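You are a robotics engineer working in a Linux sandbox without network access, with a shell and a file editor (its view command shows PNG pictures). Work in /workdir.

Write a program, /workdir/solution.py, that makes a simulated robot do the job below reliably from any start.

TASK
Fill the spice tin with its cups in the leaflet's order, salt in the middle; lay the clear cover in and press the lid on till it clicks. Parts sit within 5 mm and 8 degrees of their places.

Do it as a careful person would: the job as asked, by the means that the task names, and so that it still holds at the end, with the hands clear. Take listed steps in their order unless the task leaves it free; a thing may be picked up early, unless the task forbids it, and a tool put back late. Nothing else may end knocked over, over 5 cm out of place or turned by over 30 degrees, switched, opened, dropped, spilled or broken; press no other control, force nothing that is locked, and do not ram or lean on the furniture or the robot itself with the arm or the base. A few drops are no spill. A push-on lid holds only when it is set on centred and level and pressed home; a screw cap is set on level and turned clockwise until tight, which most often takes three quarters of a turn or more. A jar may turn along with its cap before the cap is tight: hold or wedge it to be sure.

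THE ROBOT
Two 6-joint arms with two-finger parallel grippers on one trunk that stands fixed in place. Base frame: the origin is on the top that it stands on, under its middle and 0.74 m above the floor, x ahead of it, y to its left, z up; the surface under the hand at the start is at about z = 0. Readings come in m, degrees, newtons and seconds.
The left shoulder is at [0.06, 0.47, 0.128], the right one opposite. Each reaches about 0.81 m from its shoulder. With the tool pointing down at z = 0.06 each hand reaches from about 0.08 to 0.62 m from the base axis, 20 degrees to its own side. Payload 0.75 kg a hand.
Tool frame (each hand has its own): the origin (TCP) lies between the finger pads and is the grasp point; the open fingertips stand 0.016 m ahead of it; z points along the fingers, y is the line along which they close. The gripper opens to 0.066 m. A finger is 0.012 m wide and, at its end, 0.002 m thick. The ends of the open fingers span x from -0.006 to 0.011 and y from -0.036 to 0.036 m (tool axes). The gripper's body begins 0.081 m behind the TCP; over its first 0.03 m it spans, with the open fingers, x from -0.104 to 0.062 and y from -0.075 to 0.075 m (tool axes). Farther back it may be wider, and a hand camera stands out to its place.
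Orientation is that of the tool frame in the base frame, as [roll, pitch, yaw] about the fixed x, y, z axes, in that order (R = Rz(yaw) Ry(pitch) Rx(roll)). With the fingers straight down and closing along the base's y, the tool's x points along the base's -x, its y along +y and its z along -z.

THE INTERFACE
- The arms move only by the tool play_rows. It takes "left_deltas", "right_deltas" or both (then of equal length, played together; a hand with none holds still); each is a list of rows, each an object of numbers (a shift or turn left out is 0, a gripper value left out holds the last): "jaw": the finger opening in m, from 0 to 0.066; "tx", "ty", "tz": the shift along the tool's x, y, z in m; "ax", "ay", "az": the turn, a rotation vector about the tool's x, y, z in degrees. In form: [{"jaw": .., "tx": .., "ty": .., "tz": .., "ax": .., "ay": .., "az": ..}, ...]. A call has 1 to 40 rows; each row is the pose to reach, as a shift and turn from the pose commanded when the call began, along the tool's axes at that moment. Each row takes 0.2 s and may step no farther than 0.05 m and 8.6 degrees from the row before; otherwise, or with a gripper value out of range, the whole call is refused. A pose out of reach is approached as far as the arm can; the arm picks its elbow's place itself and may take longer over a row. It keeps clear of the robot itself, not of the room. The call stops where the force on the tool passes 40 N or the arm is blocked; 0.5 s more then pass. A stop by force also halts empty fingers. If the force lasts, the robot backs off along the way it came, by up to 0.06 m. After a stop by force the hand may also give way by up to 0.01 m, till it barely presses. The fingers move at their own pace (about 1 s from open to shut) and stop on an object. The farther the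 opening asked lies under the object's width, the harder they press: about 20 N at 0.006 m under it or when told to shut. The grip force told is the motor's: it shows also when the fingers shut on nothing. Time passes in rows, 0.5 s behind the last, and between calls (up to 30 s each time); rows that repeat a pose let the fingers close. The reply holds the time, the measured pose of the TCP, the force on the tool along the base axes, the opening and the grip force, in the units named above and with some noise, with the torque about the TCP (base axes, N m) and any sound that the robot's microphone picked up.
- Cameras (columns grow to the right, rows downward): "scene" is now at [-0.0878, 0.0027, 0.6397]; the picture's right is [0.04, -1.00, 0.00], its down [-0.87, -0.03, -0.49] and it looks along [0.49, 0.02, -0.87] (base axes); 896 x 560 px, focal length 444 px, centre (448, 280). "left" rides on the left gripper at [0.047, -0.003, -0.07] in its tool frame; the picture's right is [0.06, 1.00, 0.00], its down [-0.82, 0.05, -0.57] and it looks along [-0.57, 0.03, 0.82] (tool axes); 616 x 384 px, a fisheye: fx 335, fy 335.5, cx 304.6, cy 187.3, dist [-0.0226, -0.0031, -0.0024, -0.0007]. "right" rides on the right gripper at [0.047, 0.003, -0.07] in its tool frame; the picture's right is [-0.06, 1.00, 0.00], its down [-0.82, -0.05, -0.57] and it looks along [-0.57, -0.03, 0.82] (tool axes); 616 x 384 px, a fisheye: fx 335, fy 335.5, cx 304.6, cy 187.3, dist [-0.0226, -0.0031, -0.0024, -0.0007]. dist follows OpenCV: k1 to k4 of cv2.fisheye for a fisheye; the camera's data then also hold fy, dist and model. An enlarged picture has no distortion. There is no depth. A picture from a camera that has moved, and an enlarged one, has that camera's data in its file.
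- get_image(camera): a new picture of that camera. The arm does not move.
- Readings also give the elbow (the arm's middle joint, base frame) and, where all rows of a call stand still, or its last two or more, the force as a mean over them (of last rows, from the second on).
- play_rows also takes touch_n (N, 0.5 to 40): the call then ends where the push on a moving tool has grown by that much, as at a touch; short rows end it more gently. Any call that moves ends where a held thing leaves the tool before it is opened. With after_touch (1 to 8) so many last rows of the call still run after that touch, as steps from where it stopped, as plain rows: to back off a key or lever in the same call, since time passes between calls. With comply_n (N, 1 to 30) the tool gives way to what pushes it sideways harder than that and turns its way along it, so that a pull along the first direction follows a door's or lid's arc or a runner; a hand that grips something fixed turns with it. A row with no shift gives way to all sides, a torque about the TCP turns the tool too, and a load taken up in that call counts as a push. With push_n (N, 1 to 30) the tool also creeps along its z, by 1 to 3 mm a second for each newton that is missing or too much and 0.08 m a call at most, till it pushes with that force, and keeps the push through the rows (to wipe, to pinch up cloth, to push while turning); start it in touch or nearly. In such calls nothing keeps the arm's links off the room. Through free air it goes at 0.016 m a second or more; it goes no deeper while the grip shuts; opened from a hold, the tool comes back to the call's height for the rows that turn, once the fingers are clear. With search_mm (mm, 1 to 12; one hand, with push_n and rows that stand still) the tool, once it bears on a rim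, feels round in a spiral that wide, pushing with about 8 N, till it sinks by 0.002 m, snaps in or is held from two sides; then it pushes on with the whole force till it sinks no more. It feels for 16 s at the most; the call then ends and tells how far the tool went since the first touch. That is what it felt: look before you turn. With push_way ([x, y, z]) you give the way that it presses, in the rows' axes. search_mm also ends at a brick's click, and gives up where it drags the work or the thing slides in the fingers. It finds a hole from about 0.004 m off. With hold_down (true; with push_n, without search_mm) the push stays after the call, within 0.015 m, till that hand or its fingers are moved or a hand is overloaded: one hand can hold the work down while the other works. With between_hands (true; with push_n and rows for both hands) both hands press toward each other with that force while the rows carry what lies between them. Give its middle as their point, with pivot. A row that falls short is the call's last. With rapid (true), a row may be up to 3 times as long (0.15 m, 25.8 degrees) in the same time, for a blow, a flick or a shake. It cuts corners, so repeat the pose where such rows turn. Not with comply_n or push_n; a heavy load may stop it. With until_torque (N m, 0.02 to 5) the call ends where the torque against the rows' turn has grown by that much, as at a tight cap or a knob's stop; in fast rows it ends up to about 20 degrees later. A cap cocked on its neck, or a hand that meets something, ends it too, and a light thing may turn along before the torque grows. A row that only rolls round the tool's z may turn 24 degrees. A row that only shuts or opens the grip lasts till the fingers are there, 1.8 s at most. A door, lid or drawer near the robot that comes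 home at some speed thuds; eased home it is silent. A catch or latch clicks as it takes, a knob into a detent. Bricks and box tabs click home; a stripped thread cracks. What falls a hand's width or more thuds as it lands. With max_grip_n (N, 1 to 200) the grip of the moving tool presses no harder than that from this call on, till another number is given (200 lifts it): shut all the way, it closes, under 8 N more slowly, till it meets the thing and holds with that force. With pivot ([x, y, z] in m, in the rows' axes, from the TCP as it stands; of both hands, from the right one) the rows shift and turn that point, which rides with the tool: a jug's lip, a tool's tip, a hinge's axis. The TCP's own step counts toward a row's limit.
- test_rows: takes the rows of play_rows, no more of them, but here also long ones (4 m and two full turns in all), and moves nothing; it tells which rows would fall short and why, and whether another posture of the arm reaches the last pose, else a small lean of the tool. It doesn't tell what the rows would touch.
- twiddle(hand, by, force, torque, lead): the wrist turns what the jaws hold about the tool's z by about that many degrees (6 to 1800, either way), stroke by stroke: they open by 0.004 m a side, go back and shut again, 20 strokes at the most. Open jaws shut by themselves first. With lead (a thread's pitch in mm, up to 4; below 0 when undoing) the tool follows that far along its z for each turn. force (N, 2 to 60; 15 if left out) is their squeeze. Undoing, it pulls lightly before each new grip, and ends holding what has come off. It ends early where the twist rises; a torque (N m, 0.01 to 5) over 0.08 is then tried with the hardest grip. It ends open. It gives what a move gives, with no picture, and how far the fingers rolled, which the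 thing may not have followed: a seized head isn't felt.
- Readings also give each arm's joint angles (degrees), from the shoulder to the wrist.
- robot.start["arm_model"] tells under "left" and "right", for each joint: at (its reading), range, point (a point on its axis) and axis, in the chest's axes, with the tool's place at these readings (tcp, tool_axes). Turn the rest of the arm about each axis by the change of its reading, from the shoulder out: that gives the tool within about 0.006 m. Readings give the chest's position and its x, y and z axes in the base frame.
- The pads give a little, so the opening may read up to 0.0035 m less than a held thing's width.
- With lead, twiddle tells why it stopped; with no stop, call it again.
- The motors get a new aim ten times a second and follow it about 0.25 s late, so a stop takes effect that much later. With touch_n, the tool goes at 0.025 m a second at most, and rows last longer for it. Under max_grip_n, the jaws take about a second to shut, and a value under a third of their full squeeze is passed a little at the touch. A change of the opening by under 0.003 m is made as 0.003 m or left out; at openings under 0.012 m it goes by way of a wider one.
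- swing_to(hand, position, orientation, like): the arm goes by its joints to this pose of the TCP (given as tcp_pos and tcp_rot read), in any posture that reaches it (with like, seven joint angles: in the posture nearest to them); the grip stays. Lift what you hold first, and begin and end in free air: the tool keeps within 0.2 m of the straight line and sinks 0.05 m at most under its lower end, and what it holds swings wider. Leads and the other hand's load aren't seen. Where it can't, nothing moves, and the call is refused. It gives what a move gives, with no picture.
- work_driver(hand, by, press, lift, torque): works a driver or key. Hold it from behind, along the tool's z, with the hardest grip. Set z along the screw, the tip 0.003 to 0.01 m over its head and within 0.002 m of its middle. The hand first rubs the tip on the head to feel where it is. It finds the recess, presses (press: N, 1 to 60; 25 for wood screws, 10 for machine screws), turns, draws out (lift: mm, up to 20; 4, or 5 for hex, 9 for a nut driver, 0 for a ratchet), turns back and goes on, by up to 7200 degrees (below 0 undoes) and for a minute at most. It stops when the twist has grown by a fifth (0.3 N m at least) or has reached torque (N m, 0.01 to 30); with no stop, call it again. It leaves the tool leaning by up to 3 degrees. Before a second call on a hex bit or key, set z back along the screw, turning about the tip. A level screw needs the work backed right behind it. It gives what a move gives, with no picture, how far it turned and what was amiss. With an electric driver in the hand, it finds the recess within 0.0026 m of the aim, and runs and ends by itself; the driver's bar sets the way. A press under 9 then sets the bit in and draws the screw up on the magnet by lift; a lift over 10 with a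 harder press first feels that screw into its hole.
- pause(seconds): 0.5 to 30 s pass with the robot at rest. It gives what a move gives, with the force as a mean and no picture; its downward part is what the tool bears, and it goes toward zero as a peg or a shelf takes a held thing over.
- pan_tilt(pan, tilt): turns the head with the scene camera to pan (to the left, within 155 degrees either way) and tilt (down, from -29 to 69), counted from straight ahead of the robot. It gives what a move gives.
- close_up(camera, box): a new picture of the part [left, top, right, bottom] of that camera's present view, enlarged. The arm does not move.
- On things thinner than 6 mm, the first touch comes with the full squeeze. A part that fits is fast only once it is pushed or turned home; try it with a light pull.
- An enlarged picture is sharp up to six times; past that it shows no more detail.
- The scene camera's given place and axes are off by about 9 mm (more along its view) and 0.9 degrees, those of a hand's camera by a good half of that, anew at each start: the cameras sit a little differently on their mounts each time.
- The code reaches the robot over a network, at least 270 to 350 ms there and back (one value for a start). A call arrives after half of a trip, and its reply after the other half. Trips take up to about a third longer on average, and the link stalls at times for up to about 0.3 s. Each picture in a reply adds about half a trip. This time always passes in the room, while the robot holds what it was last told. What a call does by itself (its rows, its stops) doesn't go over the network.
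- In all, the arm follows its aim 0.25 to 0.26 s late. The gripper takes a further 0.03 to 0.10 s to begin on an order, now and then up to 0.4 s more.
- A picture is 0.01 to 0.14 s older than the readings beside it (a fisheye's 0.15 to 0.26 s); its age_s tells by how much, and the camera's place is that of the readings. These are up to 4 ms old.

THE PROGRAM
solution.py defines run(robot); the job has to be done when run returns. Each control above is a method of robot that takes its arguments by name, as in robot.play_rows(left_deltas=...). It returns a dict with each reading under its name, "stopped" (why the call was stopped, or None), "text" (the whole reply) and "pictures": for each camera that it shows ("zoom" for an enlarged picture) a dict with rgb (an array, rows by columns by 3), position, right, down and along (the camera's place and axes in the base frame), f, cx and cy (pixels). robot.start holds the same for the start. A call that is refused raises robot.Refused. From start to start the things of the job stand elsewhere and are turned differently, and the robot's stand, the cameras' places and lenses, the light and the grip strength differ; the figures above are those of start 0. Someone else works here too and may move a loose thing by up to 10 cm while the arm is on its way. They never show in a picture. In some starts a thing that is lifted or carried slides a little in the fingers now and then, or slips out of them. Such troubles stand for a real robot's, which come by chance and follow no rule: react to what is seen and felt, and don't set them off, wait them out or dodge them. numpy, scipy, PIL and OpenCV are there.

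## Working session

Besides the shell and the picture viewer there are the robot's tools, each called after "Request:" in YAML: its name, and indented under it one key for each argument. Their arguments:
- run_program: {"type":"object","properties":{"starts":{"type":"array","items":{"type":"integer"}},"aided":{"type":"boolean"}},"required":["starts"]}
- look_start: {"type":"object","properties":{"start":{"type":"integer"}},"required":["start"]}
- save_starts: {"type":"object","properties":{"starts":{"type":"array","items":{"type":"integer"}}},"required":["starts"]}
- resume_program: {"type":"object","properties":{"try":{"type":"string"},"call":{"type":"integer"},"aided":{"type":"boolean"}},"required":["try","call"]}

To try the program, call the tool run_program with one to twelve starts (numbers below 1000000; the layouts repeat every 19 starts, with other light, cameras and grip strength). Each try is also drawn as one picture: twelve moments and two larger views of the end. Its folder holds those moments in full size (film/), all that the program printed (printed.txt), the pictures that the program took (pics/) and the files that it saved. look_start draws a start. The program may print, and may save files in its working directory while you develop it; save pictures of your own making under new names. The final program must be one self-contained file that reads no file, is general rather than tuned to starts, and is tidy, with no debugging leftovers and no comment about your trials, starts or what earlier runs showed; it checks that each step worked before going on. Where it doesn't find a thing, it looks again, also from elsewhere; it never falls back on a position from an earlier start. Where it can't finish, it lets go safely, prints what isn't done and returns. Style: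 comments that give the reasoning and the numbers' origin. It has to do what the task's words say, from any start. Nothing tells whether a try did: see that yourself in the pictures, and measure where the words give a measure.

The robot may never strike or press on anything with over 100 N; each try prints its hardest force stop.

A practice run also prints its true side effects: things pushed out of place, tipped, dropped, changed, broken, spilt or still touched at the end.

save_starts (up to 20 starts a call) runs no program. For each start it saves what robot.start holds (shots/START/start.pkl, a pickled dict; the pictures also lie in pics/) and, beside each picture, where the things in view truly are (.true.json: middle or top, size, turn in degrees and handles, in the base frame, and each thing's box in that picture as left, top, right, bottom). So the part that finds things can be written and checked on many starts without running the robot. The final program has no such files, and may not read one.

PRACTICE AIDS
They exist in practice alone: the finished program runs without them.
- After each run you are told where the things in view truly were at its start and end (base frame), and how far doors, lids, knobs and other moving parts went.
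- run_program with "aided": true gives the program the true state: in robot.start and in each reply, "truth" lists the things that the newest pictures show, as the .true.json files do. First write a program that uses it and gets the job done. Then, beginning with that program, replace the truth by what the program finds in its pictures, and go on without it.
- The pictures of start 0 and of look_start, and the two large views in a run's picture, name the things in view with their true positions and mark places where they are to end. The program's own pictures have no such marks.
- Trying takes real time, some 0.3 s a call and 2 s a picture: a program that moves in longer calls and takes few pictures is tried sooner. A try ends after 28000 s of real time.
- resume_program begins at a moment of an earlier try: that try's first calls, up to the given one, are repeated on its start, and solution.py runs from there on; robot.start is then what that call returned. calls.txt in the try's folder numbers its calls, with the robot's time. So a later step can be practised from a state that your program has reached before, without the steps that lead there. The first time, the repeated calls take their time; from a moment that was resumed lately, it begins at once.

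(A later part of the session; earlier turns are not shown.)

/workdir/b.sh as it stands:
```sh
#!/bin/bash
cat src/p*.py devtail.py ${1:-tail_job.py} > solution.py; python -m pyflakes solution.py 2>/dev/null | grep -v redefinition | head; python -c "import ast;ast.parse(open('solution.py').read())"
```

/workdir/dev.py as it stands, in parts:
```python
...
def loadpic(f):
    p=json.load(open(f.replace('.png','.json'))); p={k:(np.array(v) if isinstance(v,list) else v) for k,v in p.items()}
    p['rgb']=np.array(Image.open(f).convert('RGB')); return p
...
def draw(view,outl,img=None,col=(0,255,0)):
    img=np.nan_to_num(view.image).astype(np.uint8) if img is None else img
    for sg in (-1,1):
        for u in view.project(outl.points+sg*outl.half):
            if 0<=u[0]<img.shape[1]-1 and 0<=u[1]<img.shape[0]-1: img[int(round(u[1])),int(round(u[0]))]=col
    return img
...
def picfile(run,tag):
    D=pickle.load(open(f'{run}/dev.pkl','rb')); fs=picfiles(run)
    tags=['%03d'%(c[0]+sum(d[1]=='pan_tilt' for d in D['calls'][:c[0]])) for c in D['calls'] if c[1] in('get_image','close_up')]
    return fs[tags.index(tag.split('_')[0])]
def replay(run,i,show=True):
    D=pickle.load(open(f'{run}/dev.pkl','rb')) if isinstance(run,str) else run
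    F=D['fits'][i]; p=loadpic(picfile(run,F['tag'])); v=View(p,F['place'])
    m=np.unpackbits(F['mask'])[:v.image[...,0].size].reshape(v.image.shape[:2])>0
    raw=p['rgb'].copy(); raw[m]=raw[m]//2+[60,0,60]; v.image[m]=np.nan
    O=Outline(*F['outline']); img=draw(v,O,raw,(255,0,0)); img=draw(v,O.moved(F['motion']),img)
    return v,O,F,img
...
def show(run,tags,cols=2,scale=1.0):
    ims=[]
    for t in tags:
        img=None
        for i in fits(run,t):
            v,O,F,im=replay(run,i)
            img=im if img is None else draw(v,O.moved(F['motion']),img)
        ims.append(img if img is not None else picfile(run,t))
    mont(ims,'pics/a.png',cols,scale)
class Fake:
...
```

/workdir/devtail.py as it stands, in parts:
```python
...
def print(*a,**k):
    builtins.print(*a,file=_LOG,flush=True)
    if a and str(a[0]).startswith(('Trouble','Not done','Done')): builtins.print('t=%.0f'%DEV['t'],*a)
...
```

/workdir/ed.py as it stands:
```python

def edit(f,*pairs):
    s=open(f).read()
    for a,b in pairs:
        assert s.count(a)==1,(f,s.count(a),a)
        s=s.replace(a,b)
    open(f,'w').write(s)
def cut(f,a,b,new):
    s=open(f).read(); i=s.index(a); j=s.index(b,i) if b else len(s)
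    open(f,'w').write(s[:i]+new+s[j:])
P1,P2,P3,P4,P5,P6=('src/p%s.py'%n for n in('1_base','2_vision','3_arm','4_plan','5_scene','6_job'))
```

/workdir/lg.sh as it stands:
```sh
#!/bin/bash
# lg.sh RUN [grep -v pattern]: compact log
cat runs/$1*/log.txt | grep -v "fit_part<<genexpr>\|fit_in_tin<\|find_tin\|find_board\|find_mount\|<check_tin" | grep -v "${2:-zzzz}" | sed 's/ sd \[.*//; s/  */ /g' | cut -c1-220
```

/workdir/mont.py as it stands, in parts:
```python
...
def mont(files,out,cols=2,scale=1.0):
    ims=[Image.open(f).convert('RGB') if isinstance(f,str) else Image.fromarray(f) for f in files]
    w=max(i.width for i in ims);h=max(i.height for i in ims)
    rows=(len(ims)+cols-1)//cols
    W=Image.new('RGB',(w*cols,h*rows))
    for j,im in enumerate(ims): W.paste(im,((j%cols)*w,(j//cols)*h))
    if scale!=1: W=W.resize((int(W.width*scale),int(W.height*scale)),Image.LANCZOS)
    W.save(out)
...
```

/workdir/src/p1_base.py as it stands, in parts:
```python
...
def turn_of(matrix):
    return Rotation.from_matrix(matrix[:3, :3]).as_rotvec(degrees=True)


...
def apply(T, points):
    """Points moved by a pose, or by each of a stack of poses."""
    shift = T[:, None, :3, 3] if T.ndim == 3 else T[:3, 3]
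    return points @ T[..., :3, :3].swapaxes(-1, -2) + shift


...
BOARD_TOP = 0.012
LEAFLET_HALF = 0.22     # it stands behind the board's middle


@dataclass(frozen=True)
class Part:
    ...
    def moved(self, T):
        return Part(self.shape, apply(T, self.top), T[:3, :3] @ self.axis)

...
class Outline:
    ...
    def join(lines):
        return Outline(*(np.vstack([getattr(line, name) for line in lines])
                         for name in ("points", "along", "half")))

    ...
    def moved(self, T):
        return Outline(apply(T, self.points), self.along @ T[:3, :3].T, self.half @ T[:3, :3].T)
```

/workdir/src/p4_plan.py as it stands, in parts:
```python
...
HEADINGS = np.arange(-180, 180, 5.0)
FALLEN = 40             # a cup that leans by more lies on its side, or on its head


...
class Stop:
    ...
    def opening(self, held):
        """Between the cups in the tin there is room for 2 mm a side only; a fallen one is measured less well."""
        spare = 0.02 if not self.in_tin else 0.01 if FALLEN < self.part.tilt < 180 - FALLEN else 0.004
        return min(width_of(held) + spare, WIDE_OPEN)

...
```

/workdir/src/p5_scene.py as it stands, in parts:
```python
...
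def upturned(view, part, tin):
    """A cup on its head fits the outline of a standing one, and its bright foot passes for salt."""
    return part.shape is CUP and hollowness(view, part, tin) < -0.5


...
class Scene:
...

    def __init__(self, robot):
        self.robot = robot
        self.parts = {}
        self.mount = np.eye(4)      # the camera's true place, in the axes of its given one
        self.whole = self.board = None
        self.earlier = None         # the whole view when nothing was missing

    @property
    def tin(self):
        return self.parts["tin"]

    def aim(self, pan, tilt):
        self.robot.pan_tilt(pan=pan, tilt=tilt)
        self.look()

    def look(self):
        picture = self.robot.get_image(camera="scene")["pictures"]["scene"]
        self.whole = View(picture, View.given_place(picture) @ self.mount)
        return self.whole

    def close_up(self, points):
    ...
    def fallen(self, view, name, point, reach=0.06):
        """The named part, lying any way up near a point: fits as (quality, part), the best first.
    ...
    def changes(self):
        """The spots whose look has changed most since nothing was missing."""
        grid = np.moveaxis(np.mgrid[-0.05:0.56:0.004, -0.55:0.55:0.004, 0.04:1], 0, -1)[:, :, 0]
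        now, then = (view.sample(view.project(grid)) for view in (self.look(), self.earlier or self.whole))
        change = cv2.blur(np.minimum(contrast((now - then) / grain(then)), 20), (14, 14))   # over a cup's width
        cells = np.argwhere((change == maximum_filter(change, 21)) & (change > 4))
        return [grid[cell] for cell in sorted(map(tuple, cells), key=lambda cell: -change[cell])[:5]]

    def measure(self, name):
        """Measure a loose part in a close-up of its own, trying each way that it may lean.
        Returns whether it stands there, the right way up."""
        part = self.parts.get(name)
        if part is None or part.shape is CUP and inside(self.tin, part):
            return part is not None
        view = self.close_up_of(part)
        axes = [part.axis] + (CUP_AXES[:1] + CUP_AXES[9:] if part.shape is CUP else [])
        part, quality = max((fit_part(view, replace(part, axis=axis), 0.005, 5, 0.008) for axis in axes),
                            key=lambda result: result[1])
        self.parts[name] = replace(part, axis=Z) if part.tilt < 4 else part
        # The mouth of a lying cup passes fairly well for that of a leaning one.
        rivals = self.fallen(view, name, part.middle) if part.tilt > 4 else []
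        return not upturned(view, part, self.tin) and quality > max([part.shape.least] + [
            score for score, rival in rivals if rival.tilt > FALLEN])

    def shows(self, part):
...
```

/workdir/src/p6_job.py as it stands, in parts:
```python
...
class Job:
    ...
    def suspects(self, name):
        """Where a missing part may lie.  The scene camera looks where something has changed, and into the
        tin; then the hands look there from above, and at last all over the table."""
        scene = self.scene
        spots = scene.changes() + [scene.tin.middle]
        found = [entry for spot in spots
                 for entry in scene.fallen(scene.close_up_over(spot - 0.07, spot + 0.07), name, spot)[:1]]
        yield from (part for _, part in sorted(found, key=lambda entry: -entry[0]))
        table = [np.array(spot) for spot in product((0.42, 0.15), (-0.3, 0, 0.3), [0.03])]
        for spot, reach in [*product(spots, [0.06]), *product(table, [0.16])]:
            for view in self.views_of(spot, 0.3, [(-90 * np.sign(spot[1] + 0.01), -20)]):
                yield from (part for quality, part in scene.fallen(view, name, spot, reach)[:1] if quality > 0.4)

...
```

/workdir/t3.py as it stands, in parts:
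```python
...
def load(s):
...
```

```bash
cd /workdir && rm -f pics/a.png && python - <<'E'
from dev import *
run='runs/036_start95'
D=pickle.load(open(run+'/dev.pkl','rb'))
print(D['truth']['peppercorn cup'], D['truth']['oregano cup'], D['truth']['salt cup'])
from collections import defaultdict
by=defaultdict(list)
for i,F in enumerate(D['fits']):
    if ('fallen' in F['who'] or 'genexpr' in F['who']) and (230<int(F['tag'][:3])<300 or 60<int(F['tag'][:3])<90): by[F['tag'],F['who']].append(i)
ims=[]
for (t,w),I in by.items():
    I=sorted(I[1::2] if 'fallen' in w else I,key=lambda i:-D['fits'][i]['q'])[:2]
    print(t,w[9:],' | '.join('q %.2f top %s turn %s ax %s'%(F['q'],apply(F['motion'],F['pivot']).round(3),turn_of(F['motion']).round(0),(F['motion'][:3,:3]@F['axes'][:,2]).round(2)) for F in (D['fits'][i] for i in I)))
    if len(ims)<12 and int(t[:3])>230:
        v,O,F,img=replay(run,I[0]); p=loadpic(picfile(run,t)); img=draw(v,O.moved(F['motion']),p['rgb'].copy()); ims.append(cv2.resize(img,(616,384)))
mont(ims[:6],'pics/a.png',2,1.0)
E
```

```text
{'name': 'peppercorn cup', 'centre': [0.197, 0.157, 0.027], 'size': [0.057, 0.057, 0.038], 'yaw': 71.0, 'tilt': 22, 'foot_top_z': [-0.004, 0.059]} {'name': 'oregano cup', 'centre': [0.32, 0.055, 0.035], 'size': [0.057, 0.057, 0.038], 'yaw': 58.0, 'tilt': 0, 'foot_top_z': [0.016, 0.054]} {'name': 'salt cup', 'centre': [0.321, -0.003, 0.035], 'size': [0.057, 0.057, 0.038], 'yaw': 15.0, 'tilt': 0, 'foot_top_z': [0.016, 0.054]}
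073_zoom <genexpr> q 0.54 top [ 0.2   -0.17   0.022] turn [-0. -1.  0.] ax [-0.01  0.    1.  ] | q 0.51 top [ 0.189 -0.165  0.044] turn [-18.  -4.   0.] ax [-0.07  0.31  0.95]
073_zoom fallen q 0.60 top [ 0.196 -0.162  0.022] turn [ 0. -0.  0.] ax [ 0.36 -0.01 -0.93] | q 0.55 top [ 0.199 -0.17   0.024] turn [0. 0. 0.] ax [ 0. -0.  1.]
075_zoom fallen q 0.56 top [ 0.182 -0.16   0.061] turn [ 0. -0.  0.] ax [-0. -0.  1.] | q 0.46 top [ 0.189 -0.165  0.043] turn [ 1. -4.  0.] ax [-0.07 -0.02  1.  ]
076_zoom fallen q 0.64 top [ 0.199 -0.17   0.024] turn [ 0. -0.  0.] ax [-0. -0.  1.] | q 0.61 top [ 0.199 -0.179  0.027] turn [13.  3.  5.] ax [ 0.42 -0.47 -0.78]
077_zoom fallen q 0.22 top [0.266 0.027 0.073] turn [0. 3. 0.] ax [ 0.06 -0.    1.  ] | q 0.21 top [0.281 0.029 0.049] turn [-2.  1.  0.] ax [0.03 0.04 1.  ]
078_zoom fallen q 0.22 top [ 0.304 -0.012  0.055] turn [13. -7.  0.] ax [-0.11 -0.22  0.97] | q 0.20 top [0.284 0.027 0.048] turn [1. 6. 0.] ax [ 0.1  -0.02  0.99]
080_right fallen q 0.58 top [ 0.199 -0.174  0.012] turn [-5. -6.  2.] ax [ 0.23 -0.4  -0.89] | q 0.52 top [ 0.191 -0.162  0.039] turn [ 3. -5.  0.] ax [-0.08 -0.06  1.  ]
082_right fallen q 0.62 top [ 0.194 -0.16   0.005] turn [ 0. -0.  0.] ax [ 0.06  0.03 -1.  ] | q 0.60 top [ 0.19  -0.163  0.04 ] turn [0. 0. 0.] ax [ 0.01 -0.    1.  ]
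084_right fallen q 0.55 top [ 0.189 -0.161  0.044] turn [-0.  0.  0.] ax [0. 0. 1.] | q 0.55 top [ 0.189 -0.161  0.044] turn [2. 1. 0.] ax [ 0.02 -0.04  1.  ]
086_right fallen q 0.54 top [ 0.19  -0.162  0.044] turn [0. 2. 0.] ax [ 0.04 -0.    1.  ] | q 0.54 top [ 0.19  -0.162  0.044] turn [-0.  0.  0.] ax [0. 0. 1.]
244_zoom <genexpr> q 0.60 top [0.191 0.152 0.043] turn [0. 2. 0.] ax [ 0.03 -0.    1.  ] | q 0.58 top [0.191 0.152 0.043] turn [18. -6.  0.] ax [-0.1  -0.3   0.95]
244_zoom fallen q 0.64 top [0.199 0.148 0.023] turn [-0. -0. -0.] ax [ 0.38  0.01 -0.93] | q 0.60 top [0.2   0.156 0.025] turn [-0. -0.  0.] ax [-0.  0.  1.]
246_zoom fallen q 0.18 top [ 0.385 -0.043  0.068] turn [ 0. -0. -0.] ax [0.63 0.67 0.4 ] | q 0.15 top [ 0.41  -0.072  0.022] turn [1. 0. 1.] ax [ 0.04  1.   -0.04]
247_zoom fallen q 0.53 top [ 0.323 -0.071  0.087] turn [-0.  3. -2.] ax [ 0.92 -0.15 -0.35] | q 0.20 top [ 0.309 -0.064  0.039] turn [-2. -0.  0.] ax [-0.    0.03  1.  ]
248_zoom fallen q 0.23 top [0.3   0.042 0.057] turn [3. 1. 0.] ax [ 0.02 -0.06  1.  ] | q 0.22 top [0.304 0.011 0.039] turn [0. 0. 0.] ax [ 0.28 -0.95  0.16]
250_right fallen q 0.39 top [ 0.355 -0.051  0.091] turn [-0. -0.  0.] ax [-0.41  0.72  0.56] | q 0.34 top [ 0.445 -0.135  0.06 ] turn [-0. -0.  0.] ax [ 1.   -0.08 -0.02]
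253_right fallen q 0.26 top [ 0.281 -0.084  0.097] turn [-0.  0.  0.] ax [0.57 0.74 0.34] | q 0.25 top [ 0.289 -0.053  0.083] turn [ 0. -0. -0.] ax [0.62 0.78 0.04]
256_right fallen q 0.35 top [0.288 0.053 0.032] turn [ 0. -0.  1.] ax [0.55 0.73 0.4 ] | q 0.30 top [0.288 0.049 0.056] turn [0. 0. 0.] ax [-0.62  0.64  0.46]
259_right fallen q 0.48 top [ 0.47  -0.351  0.064] turn [ 0. -0.  0.] ax [-0.02 -1.    0.04] | q 0.37 top [ 0.478 -0.205  0.047] turn [ 0. -0.  0.] ax [0.8  0.51 0.31]
262_right fallen q 0.38 top [ 0.507 -0.358  0.05 ] turn [0. 0. 0.] ax [ 1.   -0.03 -0.04] | q 0.37 top [ 0.477 -0.356  0.069] turn [-1. -0. -0.] ax [-0.02 -0.79  0.62]
264_right fallen q 0.38 top [ 0.503 -0.323  0.053] turn [-0. -0.  0.] ax [ 0.94 -0.01  0.34] | q 0.37 top [ 0.481 -0.349  0.035] turn [-0.  0. -0.] ax [-0.02 -0.99  0.1 ]
266_right fallen q 0.39 top [ 0.51  -0.337  0.043] turn [-0.  0.  0.] ax [ 0.97 -0.02  0.26] | q 0.38 top [ 0.478 -0.343  0.062] turn [ 0. -0.  0.] ax [0.02 0.87 0.49]
268_right fallen q 0.48 top [ 0.486 -0.356  0.058] turn [ 0. -0.  0.] ax [-0.03 -1.   -0.06] | q 0.42 top [ 0.488 -0.354  0.023] turn [-0. -0.  0.] ax [-0.03 -1.   -0.06]
271_left fallen q 0.44 top [0.33  0.058 0.097] turn [-2.  0.  0.] ax [0.01 0.03 1.  ] | q 0.29 top [0.481 0.069 0.029] turn [ 2. -4.  0.] ax [-0.06 -0.04  1.  ]
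274_left fallen q 0.64 top [0.256 0.29  0.032] turn [-0.  0.  0.] ax [ 0.   -1.    0.03] | q 0.64 top [0.256 0.29  0.032] turn [0. 0. 0.] ax [ 0.   -1.    0.03]
277_left fallen q 0.40 top [0.245 0.308 0.053] turn [1. 0. 0.] ax [ 0.01 -0.91  0.41] | q 0.40 top [0.244 0.301 0.037] turn [-0. -0. -0.] ax [ 0.01 -0.91  0.41]
279_left fallen q 0.46 top [0.24  0.323 0.046] turn [ 0. -0.  0.] ax [-0.    0.99  0.1 ] | q 0.46 top [0.24  0.323 0.046] turn [-0.  0. -0.] ax [-0.    0.99  0.1 ]
281_left fallen q 0.33 top [0.243 0.307 0.042] turn [ 0. -0.  0.] ax [-0.    0.84  0.54] | q 0.33 top [0.256 0.278 0.036] turn [-0.  0.  0.] ax [ 1.   -0.01  0.03]
284_left fallen q 0.55 top [0.253 0.328 0.039] turn [-0. -0. -0.] ax [ 0.    1.   -0.03] | q 0.52 top [0.248 0.29  0.026] turn [0. 0. 0.] ax [-0.   -1.    0.03]
287_right fallen q 0.63 top [ 0.241 -0.323  0.053] turn [ 0. -1. -0.] ax [ 0.98 -0.02  0.22] | q 0.55 top [ 0.29  -0.354  0.044] turn [0. 0. 0.] ax [-0.02 -1.    0.04]
290_right fallen q 0.42 top [ 0.228 -0.309  0.034] turn [0. 0. 0.] ax [ 0.02  0.99 -0.14] | q 0.40 top [ 0.231 -0.347  0.036] turn [0. 0. 0.] ax [-0.02 -0.99  0.14]
292_right fallen q 0.54 top [ 0.24  -0.315  0.035] turn [ 0. -0. -0.] ax [0.03 1.   0.07] | q 0.54 top [ 0.24  -0.315  0.035] turn [ 0. -0.  0.] ax [0.03 1.   0.07]
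294_right fallen q 0.40 top [ 0.26  -0.318  0.034] turn [-0.  0. -0.] ax [0.02 0.99 0.1 ] | q 0.39 top [ 0.277 -0.32   0.057] turn [-0. -0.  0.] ax [0.02 0.99 0.1 ]
297_right fallen q 0.49 top [ 0.239 -0.341  0.041] turn [-0.  0.  0.] ax [-0.02 -0.96  0.28] | q 0.44 top [ 0.247 -0.315  0.033] turn [ 0.  0. -0.] ax [ 1.   -0.02 -0.03]
```

View /workdir/pics/a.png

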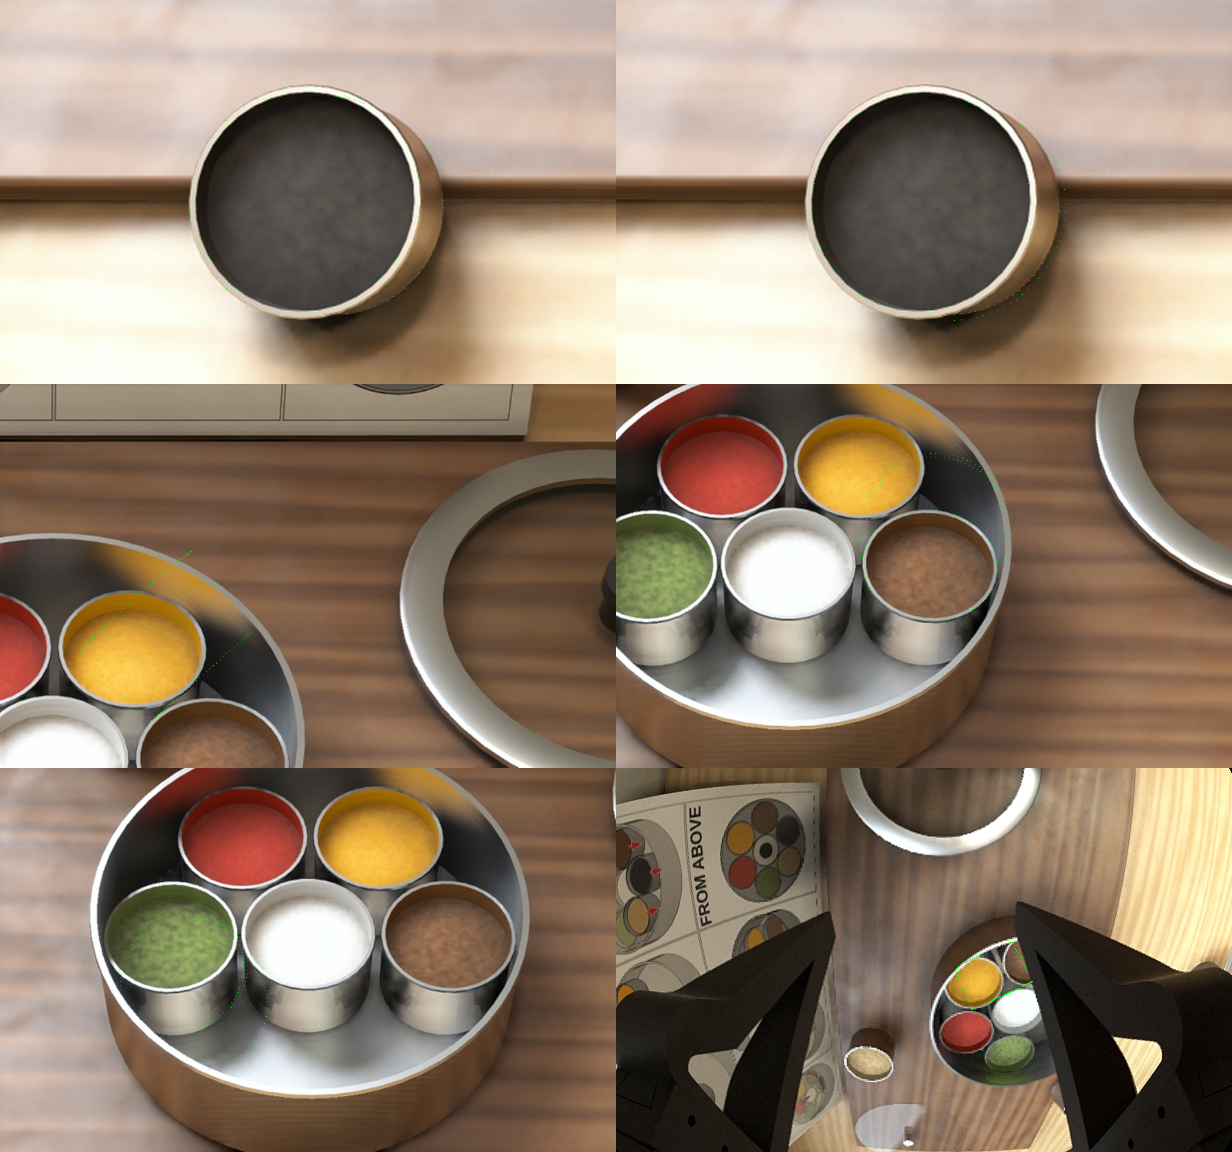

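```bash
cd /workdir && python - <<'E'
from ed import *
edit(P1,('''    @property
    def lowest(self):''','''    @property
    def lying(self):
        return FALLEN < self.tilt < 180 - FALLEN

    @property
    def lowest(self):'''),
('''LEAFLET_HALF = 0.22     # it stands behind the board's middle
''','''LEAFLET_HALF = 0.22     # it stands behind the board's middle
FALLEN = 40             # a cup that leans by more lies on its side, or on its head
'''))
edit(P4,('''FALLEN = 40             # a cup that leans by more lies on its side, or on its head
''',''),("0.01 if FALLEN < self.part.tilt < 180 - FALLEN else 0.004","0.01 if self.part.lying else 0.004"))
edit(P5,('''        rivals = self.fallen(view, name, part.middle) if part.tilt > 4 else []
        return not upturned(view, part, self.tin) and quality > max([part.shape.least] + [
            score for score, rival in rivals if rival.tilt > FALLEN])
''','''        rivals = self.fallen(view, name, part.middle) if part.tilt > 4 else []
        least = max([part.shape.least] + [score for score, rival in rivals if rival.lying])
        return quality > least and not upturned(view, part, self.tin)
'''))
edit(P6,('''        """Where a missing part may lie.  The scene camera looks where something has changed, and into the
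        tin; then the hands look there from above, and at last all over the table."""
        scene = self.scene
        spots = scene.changes() + [scene.tin.middle]
''','''        """Where a missing part may lie.  The scene camera looks where it was last seen, where something has
        changed, and into the tin; then the hands look there from above, and at last all over the table."""
        scene = self.scene
        spots = [scene.parts[key].middle for key in (name, "tin") if key in scene.parts] + scene.changes()
'''))
E
./lg.sh 036_start94 "<fallen" | sed -n '/test drop of cup 1/,/test drop of cup 3/p' | grep -v "mouth_first" | cut -c1-150 | head -90
```

```text
Trouble: test drop of cup 1
 step[85] z 160.0 err r,t,z [-0. 0.2 -0.8] rot [ 0.1 -0.3 0.2] way [-1. 1. -1.] trim [ 0.01 -0.13 -0.32] bend 54
 step[86] z 194.9 err r,t,z [-0.7 0.4 0.5] rot [ 0.1 -0.1 0.1] way [-1. 1. -1.] trim [ 0. -0.26 -0.48] bend 50
 fit 118_left fit_part<sight q 0.54 shift [-2.3 -0.4 0.5] turn [-0. -0.6 1.1]
 step[117] z 90.9 err r,t,z [ 0.2 -0.5 1.2] rot [-0.3 -0.2 -0.3] way [-1. -1. 1.] trim [-0.04 -0.08 -0.01] bend 58
 fit 120_left fit_part<sight q 0.54 shift [-0.1 0.3 0.7] turn [-0.2 0.1 0. ]
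 step[119] z 68.1 err r,t,z [ 0.8 -0.1 1.5] rot [ 0. -0.3 0.1] way [-0. -1. 1.] trim [ 0.02 -0.17 -0.02] bend 59
 step[120] z 65.5 err r,t,z [ 0.5 -0.9 5.8] rot [-0.2 -0.6 0.3] way [-0. -1. 1.] trim [ 0.05 -0.55 -0.06] bend 59
 step[121] z 64.0 err r,t,z [ 1.7 -1.4 5. ] rot [-0.4 -0.7 0.4] way [-0. -1. 1.] trim [ 0.08 -0.79 0.04] bend 59
Trouble: the fingers did not get down to the oregano
 step[123] z 87.4 err r,t,z [ 0. 1.2 -0.7] rot [-0.1 0.2 0.1] way [ 1. 1. -1.] trim [-0.09 0.1 0.1 ] bend 58
 step[124] z 121.4 err r,t,z [-1.2 0.3 -0.1] rot [-0. -0. 0.2] way [ 1. 1. -1.] trim [-0.11 -0.08 -0.21] bend 57
 fit 158_right fit_part<sight q 0.58 shift [-0.4 0.7 1.8] turn [-1.7 1.2 -0.7]
 step[156] z 93.0 err r,t,z [-0.7 0.9 2.4] rot [ 0.2 -0.2 -0.1] way [-1. -1. -1.] trim [-0. -0.33 -0.33] bend 24
 fit 160_right fit_part<sight q 0.52 shift [ 0.1 -0.1 0.2] turn [-0. -0. 0.]
 step[158] z 66.8 err r,t,z [-0. -0.4 -0.6] rot [0.2 0.1 0.1] way [-1. 1. 1.] trim [0.07 0.07 0.08] bend 30
 step[159] z 65.6 err r,t,z [1.1 0.1 6.1] rot [ 0.1 -0.5 0.3] way [-0. 1. 1.] trim [ 0.01 -0.16 0.37] bend 31
 step[160] z 64.7 err r,t,z [ 1.1 -0.5 5.5] rot [ 0. -0.8 0.5] way [-0. -1. 1.] trim [ 0.04 -0.46 0.17] bend 32
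 step[161] z 63.7 err r,t,z [ 1.2 -1.3 4.7] rot [ 0. -0.1 0.4] way [-0. -1. -1.] trim [ 0.12 -0.35 0.75] bend 31
 step[162] z 63.0 err r,t,z [ 1.4 -1.3 4.4] rot [ 0. -0.5 0.6] way [ 1. -1. 1.] trim [ 0.07 -0.52 0.2 ] bend 32
Trouble: the fingers did not get down to the oregano
 step[165] z 87.1 err r,t,z [-0.1 0.4 0.2] rot [ 0. -0. 0.1] way [ 1. -1. -1.] trim [-0.02 -0.03 -0.04] bend 25
 step[166] z 116.8 err r,t,z [-0.4 -0.2 -4.7] rot [0.2 0.5 0. ] way [ 1. -1. -1.] trim [ 0.02 0.02 -0.51] bend 9
 fit 200_left fit_part<sight q 0.55 shift [-2.3 0.7 1.1] turn [-2.3 0.4 1.1]
 step[197] z 86.6 err r,t,z [-0.4 -0.4 -3.3] rot [ 0.1 0.4 -0. ] way [ 1. -1. 1.] trim [0.06 0.21 0.02] bend 58
 fit 202_left fit_part<sight q 0.51 shift [-0.1 -0.1 0.4] turn [-0. -0. 0.]
 step[199] z 68.1 err r,t,z [ 0.4 -0.3 3. ] rot [ 0. -0. -0.1] way [ 0. -1. 1.] trim [0.02 0.14 0.25] bend 58
 step[200] z 63.8 err r,t,z [ 1.9 -0.6 4.2] rot [-0.2 -0.8 0.5] way [ 0. -1. 1.] trim [ 0.04 -0.08 0.3 ] bend 59
 step[201] z 63.4 err r,t,z [ 1.1 -0.9 5.1] rot [-0.2 -0.8 0.5] way [ 0. -1. 1.] trim [ 0.09 -0.43 0.23] bend 59
 step[202] z 62.9 err r,t,z [-0.3 -1.1 4.7] rot [-0.2 -0.3 0.5] way [ 1. -1. 1.] trim [ 0.06 -0.76 0.17] bend 59
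Trouble: the fingers did not get down to the oregano
 step[204] z 85.9 err r,t,z [-0.3 -0. -1.7] rot [0. 0.1 0.2] way [ 1. 1. -1.] trim [ 0.01 0.05 -0.11] bend 58
 step[205] z 119.8 err r,t,z [-0.3 -0.2 -0.4] rot [-0.1 -0.1 0.1] way [ 1. 1. -1.] trim [-0. -0.02 -0.27] bend 57
 fit 241_right fit_part<sight q 0.55 shift [-0.3 0.8 1.5] turn [-1.6 1.2 -0.6]
 step[237] z 89.5 err r,t,z [-0.3 0.5 -1.2] rot [ 0.3 0. -0.1] way [-1. -1. 1.] trim [ 0.03 -0.07 -0.25] bend 22
 fit 243_right fit_part<sight q 0.46 shift [ 0.9 -0.5 -1.3] turn [ 1.4 -0.8 0.3]
 step[239] z 66.0 err r,t,z [-0. 0.9 1. ] rot [-0.1 0.1 -0.1] way [-1. 1. 1.] trim [-0.04 0.04 -0.07] bend 33
 step[240] z 62.7 err r,t,z [ 0.3 -0.5 4.7] rot [ 0. -0.4 0.2] way [-1. 1. 1.] trim [-0.01 -0.27 -0.1 ] bend 35
 step[241] z 61.9 err r,t,z [ 1. -0.8 4.8] rot [ 0. -0.6 0.5] way [-0. -1. 1.] trim [ 0.05 -0.34 -0.17] bend 35
 step[242] z 59.9 err r,t,z [-1.1 -1.8 3.1] rot [-0.1 0.1 -0.1] way [ 1. -1. 1.] trim [ 0.1 -0.54 -0.2 ] bend 35
 step[243] z 59.6 err r,t,z [ 0.5 -1.8 4.7] rot [ 0.2 -0.2 0.8] way [ 1. -1. 1.] trim [ 0.23 -0.73 -0.01] bend 35
 step[246] z 104.2 err r,t,z [-0.1 0.4 1.2] rot [ 0.1 -0.2 -0. ] way [ 0. 1. -1.] trim [ 0. -0.18 -0.19] bend 28
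Trouble: test drop of cup 2
 step[251] z 147.1 err r,t,z [0.4 0.3 0.4] rot [ 0. -0.1 0.1] way [-1. 1. -1.] trim [-0.02 0.03 0.07] bend 114
 step[252] z 167.8 err r,t,z [ 0.9 -0.6 -0.1] rot [ 0. 0. -0.1] way [-1. 1. -1.] trim [0.06 0.1 0.12] bend 112
 fit 288_right fit_part<sight q 0.51 shift [-0.4 -1.3 0.9] turn [-0.6 -0.1 0.6]
 step[283] z 82.5 err r,t,z [-1.3 -0.3 -0.8] rot [ 0.2 0.2 -0. ] way [-1. -1. 1.] trim [ 0.08 -0.03 -0.09] bend 96
 fit 290_right fit_part<sight q 0.47 shift [-0.1 0.1 0.8] turn [0.2 0. 0.1]
 step[285] z 65.1 err r,t,z [2.4 1.3 3.6] rot [-0.1 -0.4 0.4] way [-1. -1. -1.] trim [-0.02 -0.14 0.24] bend 95
 step[286] z 63.4 err r,t,z [3.1 2.3 7. ] rot [-0. -1. 0.3] way [-1. -1. 1.] trim [-0.19 -0.52 0.18] bend 95
 step[287] z 62.7 err r,t,z [3.7 2.1 6.8] rot [ 0. -1.2 0.2] way [-1. -1. 1.] trim [-0.34 -0.88 0.34] bend 95
Trouble: the fingers did not get down to the oregano
 step[290] z 83.4 err r,t,z [-0.2 -0.5 -1.7] rot [ 0.1 0.3 -0.1] way [1. 1. 1.] trim [0.05 0.16 0.07] bend 95
 step[291] z 113.6 err r,t,z [-0.7 -0. -1. ] rot [-0.2 -0. 0.1] way [1. 1. 1.] trim [ 0.01 0.14 -0.1 ] bend 95
 fit 328_right fit_part<sight q 0.51 shift [-0.3 -0.3 0.7] turn [-2. -0.2 0.1]
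 step[322] z 85.8 err r,t,z [0.6 0.2 1.2] rot [ 0.3 -0.3 -0.2] way [-1. -1. -1.] trim [ 0.07 -0.07 0.07] bend 79
 fit 330_right fit_part<sight q 0.49 shift [0.3 0.8 1.4] turn [-0. 0. 0.1]
 step[324] z 63.1 err r,t,z [0.1 0.9 0.7] rot [-0.1 -0.2 0.1] way [-1. -1. 1.] trim [-0.01 -0.16 -0.07] bend 80
 step[325] z 53.9 err r,t,z [-0.9 0.4 -1.7] rot [0. 0.2 0.1] way [-1. -1. 1.] trim [-0.04 -0.09 -0.17] bend 80
 step[326] z 51.2 err r,t,z [-1.4 -0.4 -1.2] rot [-0. 0.5 -0. ] way [-1. -1. 1.] trim [-0.01 -0.02 -0.19] bend 80
 step[327] z 51.2 err r,t,z [-0.9 -0.4 -1.2] rot [-0. 0.3 -0. ] way [-0. -1. 1.] trim [ 0.02 0.07 -0.2 ] bend 80
 step[329] z 95.1 err r,t,z [ 0.1 0.6 -0.9] rot [ 0.2 0.3 -0.3] way [-0. 1. -1.] trim [0.03 0.18 0.22] bend 76
 step[332] z 107.4 err r,t,z [-0.5 -0.3 0.4] rot [0.1 0. 0. ] way [-0. -1. 1.] trim [ 0.05 -0.07 -0.03] bend 103
 step[333] z 77.2 err r,t,z [ 0.3 -0.5 -0.2] rot [-0.1 -0. 0.1] way [ 1. -1. 1.] trim [ 0.03 -0.03 -0.01] bend 106
 step[334] z 59.6 err r,t,z [0.7 0.1 0.2] rot [ 0.2 0.1 -0.2] way [ 0. -1. 1.] trim [0.04 0.06 0.13] bend 107
 step[335] z 54.2 err r,t,z [-0. 0.1 0. ] rot [ 0.1 -0.1 -0.1] way [ 1. -1. 1.] trim [0.02 0.02 0.08] bend 108
 step[336] z 52.4 err r,t,z [-0.1 -0.2 0.6] rot [ 0.1 -0.2 -0.2] way [ 0. -1. 1.] trim [ 0.05 -0.09 -0.01] bend 108
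 step[338] z 76.4 err r,t,z [ 1.1 -0.6 0. ] rot [ 0. 0.1 -0.1] way [-1. 1. -1.] trim [0.07 0.15 0.19] bend 106
 step[339] z 111.4 err r,t,z [-0. 0.5 0.2] rot [-0.1 -0.1 0.2] way [-1. 1. -1.] trim [0. 0.11 0.16] bend 103
 fit 350_right fit_part<sight q 0.61 shift [-8.2 3.4 -4.8] turn [ 0.3 -0.2 -0.3]
 step[344] z 69.2 err r,t,z [ 0.1 -1.1 -0.6] rot [-0.4 0. 0.1] way [ 1. -1. 1.] trim [0.08 0.02 0.03] bend 144
 fit 352_right fit_part<sight q 0.59 shift [ 0.1 -0.4 -0.3] turn [-0.1 0.1 -0.1]
 step[346] z 54.6 err r,t,z [ 2.2 -0.4 1.4] rot [-0.3 -0.2 -0.1] way [ 1. -1. -1.] trim [-0.02 -0.04 0.25] bend 142
 step[347] z 49.5 err r,t,z [ 0.1 -0.3 0.5] rot [-0.1 -0.3 -0.2] way [ 1. -1. -1.] trim [-0.09 -0.12 0.17] bend 142
 step[348] z 46.3 err r,t,z [ 0.2 0.9 -0.3] rot [0.4 0.1 0.2] way [ 1. -1. -1.] trim [-0.02 0.04 0.23] bend 141
 step[350] z 68.9 err r,t,z [-0.7 -0. -2.3] rot [-0.1 0.6 0.2] way [ 0. 1. -1.] trim [0.02 0.21 0.3 ] bend 139
 step[353] z 102.0 err r,t,z [ 0.2 -0.8 -0.5] rot [ 0. -0.1 0.1] way [-1. -1. 1.] trim [ 0.12 0.07 -0.01] bend 122
 step[354] z 72.3 err r,t,z [ 0.4 -0.9 0.3] rot [-0.1 0.1 0. ] way [ 1. -1. 1.] trim [0.08 0.06 0.08] bend 124
 step[355] z 54.9 err r,t,z [ 0.5 0.2 -0.3] rot [-0.3 0. -0.2] way [ 1. -1. 1.] trim [-0.06 0.02 0.08] bend 125
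 step[356] z 50.4 err r,t,z [-0.3 0.5 0.5] rot [-0.1 -0. -0. ] way [-1. -1. 1.] trim [-0.1 -0.1 0.04] bend 125
 step[357] z 47.3 err r,t,z [-0.4 0.2 -0.5] rot [-0.1 -0. -0. ] way [-1. -1. 1.] trim [-0.16 -0.12 -0.04] bend 125
 step[359] z 64.4 err r,t,z [-0.9 -1.3 -0.9] rot [-0.1 0.5 0.2] way [-1. 1. 1.] trim [-0.02 0.11 0.06] bend 125
 step[360] z 89.9 err r,t,z [2.5 0.3 0.7] rot [-0.1 -0.7 -0.2] way [-1. 1. -1.] trim [-0.08 0.07 0.03] bend 124
 fit 376_right fit_part<sight q 0.53 shift [-0.1 0.2 -1.6] turn [-1. -3.4 0. ]
 step[370] z 98.1 err r,t,z [-0.3 0.3 0.5] rot [ 0.4 -0. -0. ] way [ 1. -1. 1.] trim [ 0.07 -0.06 -0.03] bend 63
 fit 378_right fit_part<sight q 0.63 shift [-0.4 0. 2.2] turn [1.3 3.3 0. ]
 step[373] z 74.6 err r,t,z [ 0.8 -0.7 0.5] rot [ 0. -0. -0.1] way [-1. -1. 1.] trim [ 0.05 -0. 0.13] bend 64
 step[374] z 67.3 err r,t,z [ 0.1 0.1 -0.4] rot [-0.1 -0.1 -0.1] way [ 1. -1. 1.] trim [-0.02 -0.02 0.05] bend 65
 step[375] z 64.5 err r,t,z [ 0.1 0.1 -0.2] rot [ 0. -0.1 -0.1] way [ 0. -1. 1.] trim [-0. -0.02 0.03] bend 65
 step[377] z 63.9 err r,t,z [ 0.4 3.8 -0.7] rot [ 0.3 -0. 0.2] way [-1. -1. 1.] trim [-0.2 0.04 0.06] bend 65
```

```bash
cd /workdir && ./b.sh
```

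```text
(no output)
```

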